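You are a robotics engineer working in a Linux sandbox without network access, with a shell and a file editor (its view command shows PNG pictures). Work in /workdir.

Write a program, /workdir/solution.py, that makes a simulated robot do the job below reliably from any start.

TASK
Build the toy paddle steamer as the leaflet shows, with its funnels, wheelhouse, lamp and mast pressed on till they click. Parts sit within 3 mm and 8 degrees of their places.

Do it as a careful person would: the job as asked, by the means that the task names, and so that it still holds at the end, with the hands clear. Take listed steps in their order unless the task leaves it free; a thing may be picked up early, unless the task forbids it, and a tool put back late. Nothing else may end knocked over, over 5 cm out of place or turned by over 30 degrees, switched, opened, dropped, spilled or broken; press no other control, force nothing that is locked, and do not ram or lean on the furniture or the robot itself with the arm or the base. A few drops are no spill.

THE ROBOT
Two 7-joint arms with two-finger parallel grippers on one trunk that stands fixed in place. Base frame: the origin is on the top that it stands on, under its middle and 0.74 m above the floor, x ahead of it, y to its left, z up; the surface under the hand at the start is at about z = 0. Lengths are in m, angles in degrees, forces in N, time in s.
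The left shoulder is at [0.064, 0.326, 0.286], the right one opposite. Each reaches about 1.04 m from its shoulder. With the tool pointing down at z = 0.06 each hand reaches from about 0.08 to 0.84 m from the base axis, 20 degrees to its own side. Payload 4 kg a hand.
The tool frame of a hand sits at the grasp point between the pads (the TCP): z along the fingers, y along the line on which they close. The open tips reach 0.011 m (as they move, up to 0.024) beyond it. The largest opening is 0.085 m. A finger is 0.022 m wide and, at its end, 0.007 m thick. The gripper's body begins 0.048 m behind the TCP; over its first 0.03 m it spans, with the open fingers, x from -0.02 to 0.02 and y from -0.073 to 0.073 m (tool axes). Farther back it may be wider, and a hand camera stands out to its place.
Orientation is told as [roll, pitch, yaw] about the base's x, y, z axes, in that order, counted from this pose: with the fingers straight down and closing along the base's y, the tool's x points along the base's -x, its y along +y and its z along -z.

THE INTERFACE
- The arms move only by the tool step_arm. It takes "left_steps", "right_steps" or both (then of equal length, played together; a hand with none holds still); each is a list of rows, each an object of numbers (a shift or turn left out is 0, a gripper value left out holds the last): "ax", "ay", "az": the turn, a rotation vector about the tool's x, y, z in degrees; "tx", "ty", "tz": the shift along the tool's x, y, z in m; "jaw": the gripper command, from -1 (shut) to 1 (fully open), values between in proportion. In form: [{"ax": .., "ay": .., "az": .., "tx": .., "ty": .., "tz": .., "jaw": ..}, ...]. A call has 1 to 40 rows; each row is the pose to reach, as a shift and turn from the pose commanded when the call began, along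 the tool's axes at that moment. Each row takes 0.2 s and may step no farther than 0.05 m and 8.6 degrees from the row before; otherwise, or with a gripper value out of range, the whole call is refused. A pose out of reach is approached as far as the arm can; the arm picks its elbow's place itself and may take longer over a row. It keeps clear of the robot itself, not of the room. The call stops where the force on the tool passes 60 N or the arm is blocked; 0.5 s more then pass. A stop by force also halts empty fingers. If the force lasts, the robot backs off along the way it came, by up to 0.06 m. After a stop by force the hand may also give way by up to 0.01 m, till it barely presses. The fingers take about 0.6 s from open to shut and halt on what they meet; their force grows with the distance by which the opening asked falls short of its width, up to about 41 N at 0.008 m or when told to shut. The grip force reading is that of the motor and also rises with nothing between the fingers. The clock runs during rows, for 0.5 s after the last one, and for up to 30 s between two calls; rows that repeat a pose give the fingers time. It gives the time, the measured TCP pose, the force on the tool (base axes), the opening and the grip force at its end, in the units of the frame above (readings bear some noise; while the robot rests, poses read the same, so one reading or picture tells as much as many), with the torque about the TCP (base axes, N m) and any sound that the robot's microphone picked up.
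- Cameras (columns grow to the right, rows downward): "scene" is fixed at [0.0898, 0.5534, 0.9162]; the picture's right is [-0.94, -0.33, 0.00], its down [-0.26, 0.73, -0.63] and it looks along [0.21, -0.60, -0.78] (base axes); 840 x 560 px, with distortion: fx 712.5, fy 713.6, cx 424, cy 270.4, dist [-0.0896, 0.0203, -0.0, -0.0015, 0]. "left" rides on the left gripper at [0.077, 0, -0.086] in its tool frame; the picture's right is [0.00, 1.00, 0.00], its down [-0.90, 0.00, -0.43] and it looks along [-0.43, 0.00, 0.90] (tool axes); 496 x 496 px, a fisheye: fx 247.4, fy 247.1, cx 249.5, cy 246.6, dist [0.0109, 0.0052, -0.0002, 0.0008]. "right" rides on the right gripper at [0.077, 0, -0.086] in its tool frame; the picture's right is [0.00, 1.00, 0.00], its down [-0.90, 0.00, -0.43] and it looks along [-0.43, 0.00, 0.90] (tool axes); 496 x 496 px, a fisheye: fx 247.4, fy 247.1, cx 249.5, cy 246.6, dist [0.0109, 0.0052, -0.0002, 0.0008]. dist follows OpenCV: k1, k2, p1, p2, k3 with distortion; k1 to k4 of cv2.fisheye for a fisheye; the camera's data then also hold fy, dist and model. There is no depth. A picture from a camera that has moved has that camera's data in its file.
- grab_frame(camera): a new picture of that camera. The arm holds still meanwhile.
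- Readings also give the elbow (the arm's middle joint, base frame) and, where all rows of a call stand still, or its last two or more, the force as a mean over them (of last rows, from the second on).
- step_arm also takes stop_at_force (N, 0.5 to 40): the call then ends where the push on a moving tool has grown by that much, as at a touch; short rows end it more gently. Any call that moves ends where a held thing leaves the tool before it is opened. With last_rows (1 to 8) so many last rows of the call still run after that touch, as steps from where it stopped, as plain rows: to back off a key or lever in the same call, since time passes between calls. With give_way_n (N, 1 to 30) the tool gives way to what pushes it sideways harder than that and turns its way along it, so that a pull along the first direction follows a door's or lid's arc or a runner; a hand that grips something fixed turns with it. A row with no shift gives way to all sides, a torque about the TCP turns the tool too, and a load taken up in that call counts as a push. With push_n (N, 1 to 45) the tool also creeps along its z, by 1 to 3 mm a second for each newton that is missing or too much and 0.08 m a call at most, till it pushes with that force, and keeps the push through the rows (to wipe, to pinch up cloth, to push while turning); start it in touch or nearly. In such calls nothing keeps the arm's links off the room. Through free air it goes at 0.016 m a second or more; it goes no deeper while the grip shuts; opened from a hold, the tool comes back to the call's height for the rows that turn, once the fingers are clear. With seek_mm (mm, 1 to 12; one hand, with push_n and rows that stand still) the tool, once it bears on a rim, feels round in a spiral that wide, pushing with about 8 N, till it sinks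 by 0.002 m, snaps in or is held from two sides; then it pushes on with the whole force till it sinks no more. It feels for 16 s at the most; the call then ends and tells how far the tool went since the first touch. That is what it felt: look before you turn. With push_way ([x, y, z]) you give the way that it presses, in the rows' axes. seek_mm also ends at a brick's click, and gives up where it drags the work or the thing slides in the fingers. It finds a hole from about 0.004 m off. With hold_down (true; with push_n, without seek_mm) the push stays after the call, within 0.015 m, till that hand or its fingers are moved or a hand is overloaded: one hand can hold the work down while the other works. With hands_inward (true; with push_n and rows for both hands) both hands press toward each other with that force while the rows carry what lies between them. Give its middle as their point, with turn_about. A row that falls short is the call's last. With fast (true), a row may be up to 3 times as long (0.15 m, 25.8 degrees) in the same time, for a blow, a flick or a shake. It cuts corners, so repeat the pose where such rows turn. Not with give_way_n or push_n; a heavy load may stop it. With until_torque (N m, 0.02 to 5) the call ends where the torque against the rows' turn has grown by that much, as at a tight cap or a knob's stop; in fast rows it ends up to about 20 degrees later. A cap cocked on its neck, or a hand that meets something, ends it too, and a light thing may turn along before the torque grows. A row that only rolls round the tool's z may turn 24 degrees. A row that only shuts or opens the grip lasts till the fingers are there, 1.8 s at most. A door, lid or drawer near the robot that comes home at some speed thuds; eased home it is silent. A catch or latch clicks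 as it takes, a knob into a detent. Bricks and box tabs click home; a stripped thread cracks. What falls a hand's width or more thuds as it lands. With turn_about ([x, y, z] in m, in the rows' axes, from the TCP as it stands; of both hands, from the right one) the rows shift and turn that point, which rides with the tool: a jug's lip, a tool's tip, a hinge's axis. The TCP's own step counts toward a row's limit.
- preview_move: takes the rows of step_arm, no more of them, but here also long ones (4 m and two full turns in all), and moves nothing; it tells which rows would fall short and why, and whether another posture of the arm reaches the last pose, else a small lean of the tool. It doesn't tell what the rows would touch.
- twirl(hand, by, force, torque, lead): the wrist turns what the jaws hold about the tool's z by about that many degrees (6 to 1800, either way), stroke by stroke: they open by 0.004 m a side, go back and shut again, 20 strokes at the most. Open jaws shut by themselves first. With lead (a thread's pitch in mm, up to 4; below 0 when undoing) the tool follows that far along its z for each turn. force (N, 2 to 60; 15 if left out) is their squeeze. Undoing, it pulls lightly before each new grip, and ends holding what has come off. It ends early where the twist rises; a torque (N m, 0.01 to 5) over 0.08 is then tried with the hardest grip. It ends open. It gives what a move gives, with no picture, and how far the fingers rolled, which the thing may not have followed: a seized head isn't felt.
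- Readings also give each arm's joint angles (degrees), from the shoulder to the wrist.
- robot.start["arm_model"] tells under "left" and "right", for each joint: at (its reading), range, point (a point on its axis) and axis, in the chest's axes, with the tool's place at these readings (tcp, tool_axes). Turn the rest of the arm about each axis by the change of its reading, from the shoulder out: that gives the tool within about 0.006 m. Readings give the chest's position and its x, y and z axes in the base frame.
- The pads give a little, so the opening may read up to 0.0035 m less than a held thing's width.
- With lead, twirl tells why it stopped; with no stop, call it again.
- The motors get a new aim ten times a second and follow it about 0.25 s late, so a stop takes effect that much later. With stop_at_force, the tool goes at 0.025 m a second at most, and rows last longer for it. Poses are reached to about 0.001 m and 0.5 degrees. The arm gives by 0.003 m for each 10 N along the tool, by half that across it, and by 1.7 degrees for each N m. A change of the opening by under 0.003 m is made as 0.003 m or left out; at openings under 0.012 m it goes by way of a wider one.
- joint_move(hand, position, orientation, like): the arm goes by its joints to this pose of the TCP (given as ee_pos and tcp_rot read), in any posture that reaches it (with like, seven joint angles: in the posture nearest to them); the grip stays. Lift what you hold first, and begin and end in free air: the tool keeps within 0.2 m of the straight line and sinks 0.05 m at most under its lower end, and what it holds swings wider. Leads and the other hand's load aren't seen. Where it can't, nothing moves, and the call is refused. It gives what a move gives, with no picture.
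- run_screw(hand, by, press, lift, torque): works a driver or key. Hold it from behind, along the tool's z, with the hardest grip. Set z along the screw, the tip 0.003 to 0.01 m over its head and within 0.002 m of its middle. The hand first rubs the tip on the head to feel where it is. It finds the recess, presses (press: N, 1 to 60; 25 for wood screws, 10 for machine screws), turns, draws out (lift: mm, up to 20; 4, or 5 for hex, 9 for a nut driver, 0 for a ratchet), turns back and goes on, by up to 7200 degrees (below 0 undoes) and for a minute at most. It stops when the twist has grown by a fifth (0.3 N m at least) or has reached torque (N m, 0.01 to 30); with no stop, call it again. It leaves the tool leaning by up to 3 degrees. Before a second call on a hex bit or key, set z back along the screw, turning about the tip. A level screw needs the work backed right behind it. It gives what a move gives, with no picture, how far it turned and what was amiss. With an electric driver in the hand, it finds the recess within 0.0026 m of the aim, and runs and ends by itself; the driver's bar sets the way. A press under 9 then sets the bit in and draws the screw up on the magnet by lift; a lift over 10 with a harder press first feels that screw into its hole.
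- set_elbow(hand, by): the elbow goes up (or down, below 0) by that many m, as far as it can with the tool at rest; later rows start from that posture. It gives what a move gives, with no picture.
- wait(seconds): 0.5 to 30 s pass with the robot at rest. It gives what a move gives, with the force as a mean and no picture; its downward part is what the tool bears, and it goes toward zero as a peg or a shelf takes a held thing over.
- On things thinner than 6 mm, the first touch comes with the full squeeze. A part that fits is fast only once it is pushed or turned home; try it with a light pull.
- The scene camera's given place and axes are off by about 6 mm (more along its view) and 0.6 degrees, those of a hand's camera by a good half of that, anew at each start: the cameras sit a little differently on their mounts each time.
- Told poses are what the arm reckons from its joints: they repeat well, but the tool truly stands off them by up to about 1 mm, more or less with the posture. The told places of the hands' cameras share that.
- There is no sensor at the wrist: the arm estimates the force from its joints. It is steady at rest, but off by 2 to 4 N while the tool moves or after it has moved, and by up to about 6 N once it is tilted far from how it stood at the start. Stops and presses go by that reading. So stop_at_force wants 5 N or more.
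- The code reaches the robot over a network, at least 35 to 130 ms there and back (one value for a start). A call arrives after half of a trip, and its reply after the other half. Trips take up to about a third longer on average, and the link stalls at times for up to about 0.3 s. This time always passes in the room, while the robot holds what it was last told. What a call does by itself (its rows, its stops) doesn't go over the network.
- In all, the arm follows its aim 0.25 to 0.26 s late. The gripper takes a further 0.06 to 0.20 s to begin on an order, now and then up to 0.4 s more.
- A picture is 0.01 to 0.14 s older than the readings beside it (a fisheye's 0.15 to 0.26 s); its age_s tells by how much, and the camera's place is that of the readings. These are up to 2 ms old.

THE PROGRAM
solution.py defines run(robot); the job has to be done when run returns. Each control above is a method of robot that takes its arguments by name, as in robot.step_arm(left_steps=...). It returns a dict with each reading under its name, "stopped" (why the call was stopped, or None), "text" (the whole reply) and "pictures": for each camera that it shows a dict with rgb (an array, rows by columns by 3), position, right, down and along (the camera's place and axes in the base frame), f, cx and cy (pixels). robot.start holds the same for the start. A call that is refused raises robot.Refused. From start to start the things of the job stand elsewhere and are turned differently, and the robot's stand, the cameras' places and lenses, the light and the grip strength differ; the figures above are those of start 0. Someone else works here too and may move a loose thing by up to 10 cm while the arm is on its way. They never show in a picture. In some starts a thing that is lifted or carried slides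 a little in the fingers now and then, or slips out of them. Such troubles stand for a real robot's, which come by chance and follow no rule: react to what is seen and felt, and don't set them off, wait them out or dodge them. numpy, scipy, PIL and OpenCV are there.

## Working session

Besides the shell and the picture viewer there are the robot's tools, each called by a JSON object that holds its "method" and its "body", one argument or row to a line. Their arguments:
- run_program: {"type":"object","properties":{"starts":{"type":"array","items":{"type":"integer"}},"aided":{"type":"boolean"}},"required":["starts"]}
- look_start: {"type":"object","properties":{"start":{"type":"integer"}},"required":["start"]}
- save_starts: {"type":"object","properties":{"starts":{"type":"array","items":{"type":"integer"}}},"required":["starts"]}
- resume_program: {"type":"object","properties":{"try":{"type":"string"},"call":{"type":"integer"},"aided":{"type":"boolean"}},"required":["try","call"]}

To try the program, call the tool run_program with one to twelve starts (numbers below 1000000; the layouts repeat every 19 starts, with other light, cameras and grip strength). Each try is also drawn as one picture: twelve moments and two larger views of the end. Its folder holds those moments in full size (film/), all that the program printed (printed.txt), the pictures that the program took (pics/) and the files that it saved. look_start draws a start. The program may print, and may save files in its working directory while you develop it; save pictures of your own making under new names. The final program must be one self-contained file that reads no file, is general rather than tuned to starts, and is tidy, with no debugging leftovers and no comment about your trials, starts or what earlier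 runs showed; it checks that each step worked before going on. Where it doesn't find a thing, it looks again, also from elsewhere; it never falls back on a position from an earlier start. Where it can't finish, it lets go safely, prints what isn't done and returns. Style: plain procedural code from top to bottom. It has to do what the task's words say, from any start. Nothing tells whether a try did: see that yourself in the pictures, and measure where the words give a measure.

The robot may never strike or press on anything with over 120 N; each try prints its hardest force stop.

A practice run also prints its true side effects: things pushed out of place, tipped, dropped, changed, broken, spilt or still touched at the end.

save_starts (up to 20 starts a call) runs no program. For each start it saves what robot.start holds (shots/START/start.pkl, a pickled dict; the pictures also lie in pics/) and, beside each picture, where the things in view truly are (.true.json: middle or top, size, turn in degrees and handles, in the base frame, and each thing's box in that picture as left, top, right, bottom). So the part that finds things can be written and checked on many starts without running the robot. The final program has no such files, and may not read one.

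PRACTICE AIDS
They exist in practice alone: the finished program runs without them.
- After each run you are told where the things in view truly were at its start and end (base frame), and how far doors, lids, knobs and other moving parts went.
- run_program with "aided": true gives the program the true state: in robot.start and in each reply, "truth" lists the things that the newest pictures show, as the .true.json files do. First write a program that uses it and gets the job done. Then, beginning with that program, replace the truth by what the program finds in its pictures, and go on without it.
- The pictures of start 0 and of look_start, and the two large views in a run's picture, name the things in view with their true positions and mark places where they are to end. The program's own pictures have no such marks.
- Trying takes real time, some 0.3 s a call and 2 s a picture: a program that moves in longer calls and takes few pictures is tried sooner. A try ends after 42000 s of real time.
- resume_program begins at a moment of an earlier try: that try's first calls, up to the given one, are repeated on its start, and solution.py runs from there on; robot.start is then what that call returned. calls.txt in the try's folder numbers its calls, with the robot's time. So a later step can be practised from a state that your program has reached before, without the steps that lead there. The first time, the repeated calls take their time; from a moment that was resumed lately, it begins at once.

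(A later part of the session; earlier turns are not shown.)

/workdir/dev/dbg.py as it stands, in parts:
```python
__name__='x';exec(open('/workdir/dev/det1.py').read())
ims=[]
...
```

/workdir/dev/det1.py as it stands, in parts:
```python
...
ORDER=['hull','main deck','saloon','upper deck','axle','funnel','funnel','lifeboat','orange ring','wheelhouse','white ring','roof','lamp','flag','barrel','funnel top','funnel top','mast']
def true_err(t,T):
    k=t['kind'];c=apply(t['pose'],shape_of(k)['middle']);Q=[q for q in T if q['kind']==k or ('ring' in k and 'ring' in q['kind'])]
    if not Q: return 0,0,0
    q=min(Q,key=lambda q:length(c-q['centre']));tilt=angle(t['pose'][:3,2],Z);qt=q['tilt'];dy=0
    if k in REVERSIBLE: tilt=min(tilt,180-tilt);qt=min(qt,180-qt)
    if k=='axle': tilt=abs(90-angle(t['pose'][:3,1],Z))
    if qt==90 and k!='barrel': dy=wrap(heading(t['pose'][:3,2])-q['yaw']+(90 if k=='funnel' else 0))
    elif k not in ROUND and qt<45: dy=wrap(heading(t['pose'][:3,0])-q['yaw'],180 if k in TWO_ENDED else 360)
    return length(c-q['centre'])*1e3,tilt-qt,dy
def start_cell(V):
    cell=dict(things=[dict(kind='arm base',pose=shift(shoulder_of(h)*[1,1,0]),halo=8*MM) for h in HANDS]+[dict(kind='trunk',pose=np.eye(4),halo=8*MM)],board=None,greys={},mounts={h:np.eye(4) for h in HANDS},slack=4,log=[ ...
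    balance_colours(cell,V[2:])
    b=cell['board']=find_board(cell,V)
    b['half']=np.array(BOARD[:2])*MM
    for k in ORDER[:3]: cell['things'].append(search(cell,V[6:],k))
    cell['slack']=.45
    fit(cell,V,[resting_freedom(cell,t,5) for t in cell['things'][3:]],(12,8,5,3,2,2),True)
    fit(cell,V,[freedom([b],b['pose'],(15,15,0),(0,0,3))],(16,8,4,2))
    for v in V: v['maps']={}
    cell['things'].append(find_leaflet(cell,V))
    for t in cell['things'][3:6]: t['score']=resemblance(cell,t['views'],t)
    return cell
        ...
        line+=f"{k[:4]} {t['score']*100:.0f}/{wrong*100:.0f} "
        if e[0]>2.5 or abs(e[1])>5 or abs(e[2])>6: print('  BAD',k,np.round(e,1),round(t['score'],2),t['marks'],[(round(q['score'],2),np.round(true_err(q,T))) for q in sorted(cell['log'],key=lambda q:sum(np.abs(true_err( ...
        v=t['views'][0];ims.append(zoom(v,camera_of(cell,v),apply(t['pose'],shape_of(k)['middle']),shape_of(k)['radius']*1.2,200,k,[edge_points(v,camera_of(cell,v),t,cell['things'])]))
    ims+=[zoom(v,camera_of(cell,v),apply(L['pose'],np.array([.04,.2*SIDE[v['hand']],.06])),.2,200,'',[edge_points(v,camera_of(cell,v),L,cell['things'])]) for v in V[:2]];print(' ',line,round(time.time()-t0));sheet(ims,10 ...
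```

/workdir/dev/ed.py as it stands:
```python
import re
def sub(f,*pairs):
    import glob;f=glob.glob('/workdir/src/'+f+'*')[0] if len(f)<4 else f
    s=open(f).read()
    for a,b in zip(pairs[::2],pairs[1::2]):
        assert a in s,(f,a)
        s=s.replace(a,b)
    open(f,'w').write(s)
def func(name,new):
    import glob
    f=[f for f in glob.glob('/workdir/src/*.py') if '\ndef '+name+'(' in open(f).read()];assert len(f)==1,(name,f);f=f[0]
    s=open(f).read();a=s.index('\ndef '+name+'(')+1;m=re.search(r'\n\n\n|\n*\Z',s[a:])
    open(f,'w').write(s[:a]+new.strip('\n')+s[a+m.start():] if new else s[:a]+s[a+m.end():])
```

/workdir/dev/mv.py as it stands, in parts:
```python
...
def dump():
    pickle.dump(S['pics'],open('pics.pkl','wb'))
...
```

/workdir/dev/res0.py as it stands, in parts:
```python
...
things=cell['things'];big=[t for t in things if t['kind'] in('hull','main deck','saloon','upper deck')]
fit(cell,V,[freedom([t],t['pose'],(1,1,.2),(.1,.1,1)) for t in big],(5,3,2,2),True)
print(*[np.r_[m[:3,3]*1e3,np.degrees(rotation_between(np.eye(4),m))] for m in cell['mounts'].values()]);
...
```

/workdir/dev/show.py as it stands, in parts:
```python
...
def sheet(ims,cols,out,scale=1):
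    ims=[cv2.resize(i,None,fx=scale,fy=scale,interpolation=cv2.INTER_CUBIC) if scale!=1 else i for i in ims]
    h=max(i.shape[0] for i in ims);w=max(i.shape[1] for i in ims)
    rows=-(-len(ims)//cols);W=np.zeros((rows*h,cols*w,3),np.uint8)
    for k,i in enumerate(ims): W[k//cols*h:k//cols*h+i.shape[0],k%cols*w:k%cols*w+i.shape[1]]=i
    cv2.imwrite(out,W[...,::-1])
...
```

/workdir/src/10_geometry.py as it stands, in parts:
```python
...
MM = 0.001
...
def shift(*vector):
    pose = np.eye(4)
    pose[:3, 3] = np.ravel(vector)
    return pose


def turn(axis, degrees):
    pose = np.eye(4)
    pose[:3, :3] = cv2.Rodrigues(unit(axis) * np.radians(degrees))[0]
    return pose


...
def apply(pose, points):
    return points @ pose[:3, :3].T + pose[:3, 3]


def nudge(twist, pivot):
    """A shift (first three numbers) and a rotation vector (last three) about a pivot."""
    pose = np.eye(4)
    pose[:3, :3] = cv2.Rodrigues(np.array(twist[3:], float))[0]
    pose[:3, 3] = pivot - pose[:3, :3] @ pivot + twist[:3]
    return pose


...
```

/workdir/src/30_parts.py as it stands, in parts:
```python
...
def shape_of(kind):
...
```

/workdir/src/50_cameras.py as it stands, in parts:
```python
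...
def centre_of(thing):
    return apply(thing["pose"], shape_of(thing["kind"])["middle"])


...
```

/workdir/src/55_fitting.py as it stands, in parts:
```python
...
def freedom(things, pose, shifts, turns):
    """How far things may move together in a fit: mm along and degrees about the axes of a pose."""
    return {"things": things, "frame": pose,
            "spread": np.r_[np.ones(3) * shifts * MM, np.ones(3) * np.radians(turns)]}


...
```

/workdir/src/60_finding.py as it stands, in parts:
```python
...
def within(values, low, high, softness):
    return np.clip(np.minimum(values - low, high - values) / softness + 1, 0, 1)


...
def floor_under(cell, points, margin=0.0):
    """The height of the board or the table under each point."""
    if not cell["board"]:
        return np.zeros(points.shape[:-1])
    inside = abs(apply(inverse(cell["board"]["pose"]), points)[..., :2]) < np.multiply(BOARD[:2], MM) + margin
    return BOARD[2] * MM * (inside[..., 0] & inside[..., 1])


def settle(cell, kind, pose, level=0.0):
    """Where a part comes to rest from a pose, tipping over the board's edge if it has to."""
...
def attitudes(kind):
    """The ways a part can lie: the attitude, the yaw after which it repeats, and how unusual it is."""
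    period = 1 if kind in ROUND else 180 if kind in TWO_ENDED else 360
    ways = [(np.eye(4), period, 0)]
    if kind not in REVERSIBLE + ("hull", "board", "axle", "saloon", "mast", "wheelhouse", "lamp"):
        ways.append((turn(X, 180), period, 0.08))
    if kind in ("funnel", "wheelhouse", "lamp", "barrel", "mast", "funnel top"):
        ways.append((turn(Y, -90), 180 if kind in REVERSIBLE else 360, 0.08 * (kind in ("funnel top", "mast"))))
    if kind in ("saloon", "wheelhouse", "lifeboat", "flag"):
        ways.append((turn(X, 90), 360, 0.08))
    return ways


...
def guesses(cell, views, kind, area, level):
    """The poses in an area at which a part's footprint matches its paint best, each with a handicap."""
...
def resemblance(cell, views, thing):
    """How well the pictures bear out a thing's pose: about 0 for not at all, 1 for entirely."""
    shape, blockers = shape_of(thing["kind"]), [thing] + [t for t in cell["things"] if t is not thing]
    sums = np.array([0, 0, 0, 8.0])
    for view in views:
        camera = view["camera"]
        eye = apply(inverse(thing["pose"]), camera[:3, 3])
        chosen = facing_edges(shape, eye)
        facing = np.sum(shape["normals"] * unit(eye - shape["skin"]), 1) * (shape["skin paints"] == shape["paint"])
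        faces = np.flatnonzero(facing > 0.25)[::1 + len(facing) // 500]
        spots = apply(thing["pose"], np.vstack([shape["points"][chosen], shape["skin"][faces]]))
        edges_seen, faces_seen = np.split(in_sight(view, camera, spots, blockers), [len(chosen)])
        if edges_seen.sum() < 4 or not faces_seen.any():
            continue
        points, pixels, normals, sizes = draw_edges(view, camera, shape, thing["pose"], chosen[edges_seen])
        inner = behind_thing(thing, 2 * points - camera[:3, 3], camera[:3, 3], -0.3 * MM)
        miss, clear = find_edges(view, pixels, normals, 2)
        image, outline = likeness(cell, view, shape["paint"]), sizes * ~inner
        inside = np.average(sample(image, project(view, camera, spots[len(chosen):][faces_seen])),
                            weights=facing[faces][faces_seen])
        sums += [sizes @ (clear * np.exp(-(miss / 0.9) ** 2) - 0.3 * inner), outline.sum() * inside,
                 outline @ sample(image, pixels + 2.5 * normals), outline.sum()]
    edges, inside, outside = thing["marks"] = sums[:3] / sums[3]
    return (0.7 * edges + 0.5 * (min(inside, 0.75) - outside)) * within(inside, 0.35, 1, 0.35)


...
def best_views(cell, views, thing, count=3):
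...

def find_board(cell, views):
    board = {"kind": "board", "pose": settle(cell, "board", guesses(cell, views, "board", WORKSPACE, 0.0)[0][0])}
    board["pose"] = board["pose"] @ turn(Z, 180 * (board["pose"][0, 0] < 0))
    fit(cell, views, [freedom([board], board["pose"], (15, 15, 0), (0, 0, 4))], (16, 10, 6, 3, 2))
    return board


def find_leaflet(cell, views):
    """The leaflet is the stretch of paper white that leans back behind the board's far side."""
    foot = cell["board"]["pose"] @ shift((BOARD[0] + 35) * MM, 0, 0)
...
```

View /workdir/pics/a.png

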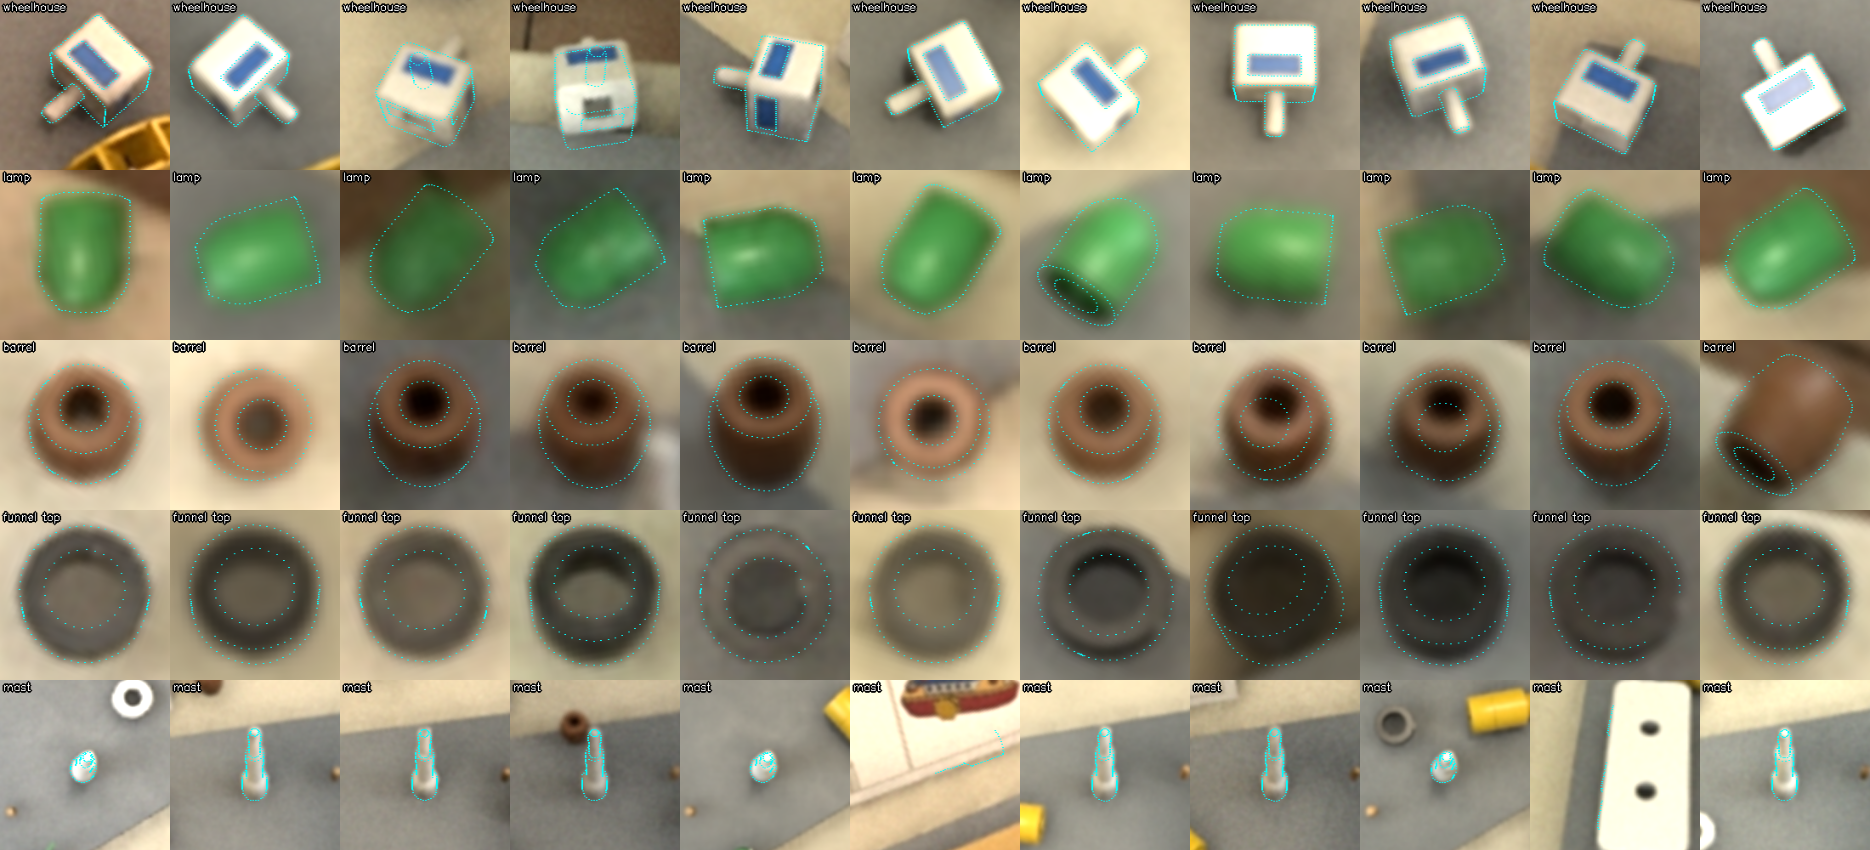

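```bash
cd /workdir; cat > /tmp/e.py <<'E'
exec(open('/workdir/dev/ed.py').read())
func('search','''
def try_pose(cell, views, kind, pose):
    """Fit a part from a pose at which it may rest, and score the outcome."""
    thing = {"kind": kind, "pose": pose}
    thing["views"] = best_views(cell, views, thing)
    reaches = (10, 6, 4) if shape_of(kind)["radius"] > 0.05 else (5, 3)
    fit(cell, thing["views"], [resting_freedom(cell, thing, 4)], reaches)
    fit(cell, thing["views"], [resting_freedom(cell, thing, 2)], (2.5, 2))
    thing["score"] = resemblance(cell, thing["views"], thing)
    return thing


def search(cell, views, kind, area=WORKSPACE, level=0.0):
    """The likeliest place of a part that is not among the known things, with its score."""
    tried = [(try_pose(cell, views, kind, settle(cell, kind, guess, level)), guess, handicap)
             for guess, handicap in guesses(cell, views, kind, area, level)]
    tried.sort(key=lambda entry: entry[2] - entry[0]["score"])
    for thing, guess, handicap in tried[:4]:
        for k in range(6 if thing["score"] > 0.6 * tried[0][0]["score"] else 0):
            twist = np.r_[3.5 * MM * turn(Z, 60 * k)[:3, 0], 0.2 * (k % 3 - 1) * Z]
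            pose = settle(cell, kind, nudge(twist, apply(guess, shape_of(kind)["middle"])) @ guess, level)
            tried.append((try_pose(cell, views, kind, pose), guess, handicap))
    found = [dict(thing, score=thing["score"] - handicap - 0.003 * lean_of(thing)) for thing, _, handicap in tried]
    return max(found, key=lambda thing: thing["score"], default={"score": 0})
''')
func('resting_freedom','''
def lean_of(thing):
    """By how many degrees a part is off lying flat."""
    upward = abs(thing["pose"][2, :3])
    if thing["kind"] in ROUND + ("axle",):
        along = upward[1 if thing["kind"] == "axle" else 2]
        upward = [along, np.sqrt(abs(1 - along ** 2))]
    return np.degrees(np.arccos(min(max(upward), 1)))


def resting_freedom(cell, thing, slack):
    """A part that lies flat can only slide and spin; one that is propped on something can tip too."""
    corners = apply(thing["pose"], shape_of(thing["kind"])["corners"])
    flat = lean_of(thing) < 1.6 and abs(floor_under(cell, centre_of(thing)) - corners[:, 2].min()) < MM
    pivot = shift(centre_of(thing))
    return freedom([thing], pivot, (slack, slack, 0.02 if flat else 2), (0.01, 0.01, 12) if flat else (8, 8, 12))
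''')
func('find_board','''
def find_board(cell, views):
    guess = settle(dict(cell, board=None), "board", guesses(cell, views, "board", WORKSPACE, 0.0)[0][0])
    guess = guess @ turn(Z, 180 * (guess[0, 0] < 0))
    tries = [{"kind": "board", "pose": shift(x, y, 0) @ guess} for x in (-0.015, 0, 0.015) for y in (-0.01, 0.01)]
    for board in tries:
        fit(cell, views, [freedom([board], board["pose"], (15, 15, 0), (0, 0, 4))], (12, 7, 4, 2))
    return max(tries, key=lambda board: board["matched"])
''')
sub('60','''        if edges_seen.sum() < 4 or not faces_seen.any():
            continue
''','''        if edges_seen.sum() < 4 or not faces_seen.any():
            continue
        exposed = max(exposed, faces_seen.mean())
''','sums = np.array([0, 0, 0, 8.0])','sums, exposed = np.array([0, 0, 0, 8.0]), 0','edges, inside, outside = thing["marks"] = sums','edges, inside, outside = sums',
'    return (0.7 * edges + 0.5 * (min(inside, 0.75) - outside)) * within(inside, 0.35, 1, 0.35)','    return (0.7 * edges + 0.5 * (min(inside, 0.75) - outside)) * min(inside / 0.35, exposed / 0.3, 1)',
'("hull", "board", "axle", "saloon", "mast", "wheelhouse", "lamp")','("hull", "board", "axle", "main deck", "saloon", "mast", "wheelhouse", "lamp")')
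sub('60','if kind not in REVERSIBLE + ("hull", "board", "axle", "main deck", "saloon", "mast", "wheelhouse", "lamp"):','if kind in ("upper deck", "funnel", "lifeboat"):')
sub('/workdir/dev/det1.py',"""    for k in ORDER[:3]: cell['things'].append(search(cell,V[6:],k))
    cell['slack']=.45
""","""    cell['things'].append(search(cell,V[6:],'hull'))
    cell['slack']=.45
    fit(cell,V,[resting_freedom(cell,t,5) for t in cell['things'][3:]],(16,12,8,5,3,2),True)
    for k in ORDER[1:3]: cell['things'].append(search(cell,V[6:],k))
""","(12,8,5,3,2,2),True","(5,3,2,2),True","    fit(cell,V,[freedom([b],b['pose'],(15,15,0),(0,0,3))],(16,8,4,2))","    b=cell['board']=find_board(cell,V);b['half']=np.array(BOARD[:2])*MM",
",t['marks'],[(round(q['score'],2),np.round(true_err(q,T))) for q in sorted(cell['log'],key=lambda q:sum(np.abs(true_err(q,T))))[:1]])",")","if qt==90 and k!='barrel'","if qt==90 and k not in('barrel','lamp')",
"def start_cell(V):","""_tp=try_pose
def try_pose(cell,*a):
    t=_tp(cell,*a);cell['log'].append(t);return t
def start_cell(V):""","sheet(ims,10,f'pics/det{s}.png')","sheet(ims,10,f'pics/det{s}.png')\n    pickle.dump(dict(cell,log=[],things=[{k:v for k,v in t.items() if k!='views'} for t in cell['things']]),open(f'data/cell{s}.pkl','wb'))")
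E
python /tmp/e.py; export OMP_NUM_THREADS=1; (python dev/det1.py 0 2 4 6 8 10 12 14 16 18 > /tmp/a.txt 2>&1 & python dev/det1.py 1 3 5 7 9 11 13 15 17 > /tmp/b.txt 2>&1 &) ; python - <<'E'
import pickle
s=pickle.load(open('/workdir/shots/0/start.pkl','rb'))
for h in ('left','right'):
    m=s['arm_model'][h]
    print(h,[ (j['range']) for j in (m['joints'] if 'joints' in m else m)])
print(s.keys())
E
cat dev/e5.py | tail -22; cat runs/006_start0/printed.txt | head -50; ls runs/007_start1/pics | head -5
```

```text
def run(robot):
    w=dict(robot=robot,r=robot.start,pics=[],aim={h:read_pose(robot.start,h) for h in HANDS})
    for h in HANDS:
        g=tool(0.54,0.34*SIDE[h],0.26,30*SIDE[h]);q=posture(h,g)[0]
        if abs(q-w['r'][h+'_joint angles']).max()>45:
            w['r']=robot.joint_move(hand=h,position=g[:3,3].tolist(),orientation=Rotation.from_matrix((g@DOWN)[:3,:3]).as_euler('xyz',degrees=True).tolist(),like=q.tolist());w['aim'][h]=g

    def pre(h,g,tag):
        r=robot.preview_move(**{h+'_steps':[row(w['aim'][h],q) for q in (path(w,h,shift(0,0,0.1)@g)[::-1][::2][::-1]+[g])]})
        print(tag,np.round(posture(h,g)[0]),r['text'][:330].replace(chr(10),' | '))
        return r
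    go(w,{'left':tool(0.4,0.42,0.22,60),'right':tool(0.3,0.0,0.2,-90)})
    for tilt in (0,8,16):
        r=pre('right',shift(0.061,0.239,0.026)@turn(X,tilt)@tool(0,0,0,0),f'cross top {tilt} yaw0')
        r=pre('right',shift(0.061,0.239,0.026)@turn(X,tilt)@tool(0,0,0,60),f'cross top {tilt} yaw60')
    print({k:v for k,v in r.items() if k!='text'})
    go(w,{'right':tool(0.4,-0.42,0.22,-60),'left':tool(0.3,0.1,0.2,90)})
    for tilt in (25,32,40):
        pre('left',shift(0.061,0.239,0.026)@turn(X,tilt)@tool(0,0,0,90),f'own top {tilt}')
    for tilt in (0,10):
        pre('left',shift(0.164,-0.27,0.03)@turn(X,-tilt)@tool(0,0,0,90),f'cross deck {tilt}')
        pre('left',shift(0.231,-0.327,0.03)@turn(X,-tilt)@tool(0,0,0,115),f'cross deck0 {tilt}')
left 11 2.8 [0.0003 0.2   ] [-15.  12.   0. 111.   0.  58. 135.] [-10.  12.   7. 111.  -2.  58. 137.]
right 11 2.8 [0.0005 0.1414] [ 54.  20.  -0. 103.  -0.  57.  36.] [ 43.  21. -14. 102.   6.  57.  30.]
cross top 0 yaw0 [90. 52. -0. 79. -0. 49. 90.] right hand would fall short: row 5, 6, 7 (row 5: the arm would meet the other arm; short by 0.011 m and 3.0 degrees; no clear posture reaches the last pose from here)
cross top 0 yaw60 [ 90.  52.  -0.  79.  -0.  49. 150.] right hand would fall short: row 8, 9, 10 (row 8: the arm would meet the other arm; short by 0.015 m and 6.0 degrees; no clear posture reaches the last pose from here; it does with the tool turned by [8.0, 13.0, 0.0] degrees about the base axes)
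cross top 8 yaw0 [90. 48. -0. 89. -0. 34. 90.] right hand would fall short: row 6, 7 (row 6: the arm would meet the robot's body; short by 0.043 m and 10.0 degrees; no clear posture reaches the last pose from here)
cross top 8 yaw60 [ 90.  48.  -0.  89.  -0.  34. 150.] right hand would fall short: row 9, 10 (row 9: the arm would meet the other arm; short by 0.01 m and 4.0 degrees; no clear posture reaches the last pose from here; it does with the tool turned by [8.0, 13.0, 2.0] degrees about the base axes)
cross top 16 yaw0 [90. 46. -0. 99. -0. 19. 90.] right hand would fall short: row 6, 7 (row 6: the arm would meet the robot's body; short by 0.038 m and 9.0 degrees; no clear posture reaches the last pose from here)
cross top 16 yaw60 [ 90.  46.  -0.  99.  -0.  19. 150.] every row is in reach
{'stopped': None, 'every row is in reach': '', 'pictures': {}}
right 11 4.1 [0.0009 0.    ] [-15.  12.  -0. 111.  -0.  58. 135.] [-21.  12.  -7. 110.   2.  58. 133.]
left 11 4.1 [0.0008 0.2236] [ 44.  11.   0. 116.   0.  53.  46.] [ 36.  12.  -9. 116.   2.  53.  44.]
own top 25 [ 90.  38.   0. 149.   0.  19.  -0.] left hand would fall short: row 5 (row 5: joint 4 at its end (1 is at the shoulder); short by 0.058 m and 0.0 degrees; no clear posture reaches the last pose from here; it does with the tool turned by [11.0, 10.0, 4.0] degrees about the base axes)
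own top 32 [ 90.  41.   0. 143.   0.  28.  -0.] every row is in reach
own top 40 [ 90.  46.   0. 136.   0.  38.  -0.] every row is in reach
cross deck 0 [80. 56.  0. 68.  0. 55. 10.] left hand would fall short: row 6 (row 6: the arm would meet the robot's body; short by 0.029 m and 0.0 degrees; no clear posture reaches the last pose from here; it does with the tool turned by [-15.0, 0.0, 0.0] degrees about the base axes)
cross deck0 0 [ 75.  67.   0.  45.   0.  69. -10.] every row is in reach
cross deck 10 [79. 51.  0. 82. -3. 37. 13.] every row is in reach
cross deck0 10 [74. 59.  0. 63. -4. 48. -7.] every row is in reach
000_left.json
000_left.png
000_right.json
000_right.png
000_scene.jsonTraceback (most recent call last):
  File "<stdin>", line 5, in <module>
TypeError: string indices must be integers, not 'str'
```

```bash
cd /workdir; python - <<'E'
import pickle
s=pickle.load(open('/workdir/shots/0/start.pkl','rb'))
print(s['arm_model']['left'])
print(s.keys())
E
cat runs/007_start1/pics/001_left.json 2>/dev/null| head -c 900; ls runs/007_start1/pics | tail -8; cat runs/007_start1/calls.txt | head -8
```

```text
{'at': [132.99, -44.56, 76.85, 87.48, 44.14, 100.9, 129.23], 'range': [[-175.0, 175.0], [-126.0, 126.0], [-175.0, 175.0], [2.0, 145.0], [-175.0, 175.0], [-117.0, 117.0], [-175.0, 175.0]], 'point': [[0.06, 0.33, -0.1283], [0.0639, 0.3263, 0.0], [0.1692, 0.43, 0.1499], [0.2658, 0.5357, 0.3042], [0.3914, 0.3752, 0.3483], [0.4572, 0.2947, 0.3685], [0.4573, 0.2944, 0.2011]], 'axis': [[0.0, 0.0, -1.0], [0.7315, -0.6818, 0.0], [0.4784, 0.5133, 0.7125], [0.6395, 0.3524, -0.6833], [0.6222, -0.7593, 0.1908], [0.7734, 0.6339, 0.0005], [0.0015, -0.0011, -1.0]], 'slides': [False, False, False, False, False, False, False], 'tcp': [0.4575, 0.2942, 0.059], 'tool_axes':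 [[-1.0, -0.0019, -0.0015], [-0.0019, 1.0, -0.0011], [0.0015, -0.0011, -1.0]]}
dict_keys(['stopped', 'text', 'clock', 'left_ee_pos', 'left_tcp_rot', 'left_wrist_force', 'left_ft_torque', 'left_gripper_width', 'left_grip_force', 'left_joint angles', 'left_elbow', 'right_ee_pos', 'right_tcp_rot', 'right_wrist_force', 'right_ft_torque', 'right_gripper_width', 'right_grip_force', 'right_joint angles', 'right_elbow', 'chest position', 'chest axes', 'pictures', 'arm_model'])
018_left.json
018_left.png
020_right.json
020_right.png
023_right.json
023_right.png
026_right.json
026_right.png
1 2.4 s step_arm
2 3.0 s grab_frame
3 3.2 s grab_frame
4 4.8 s step_arm
5 5.5 s grab_frame
6 5.6 s grab_frame
7 7.2 s step_arm
8 7.8 s grab_frame
```

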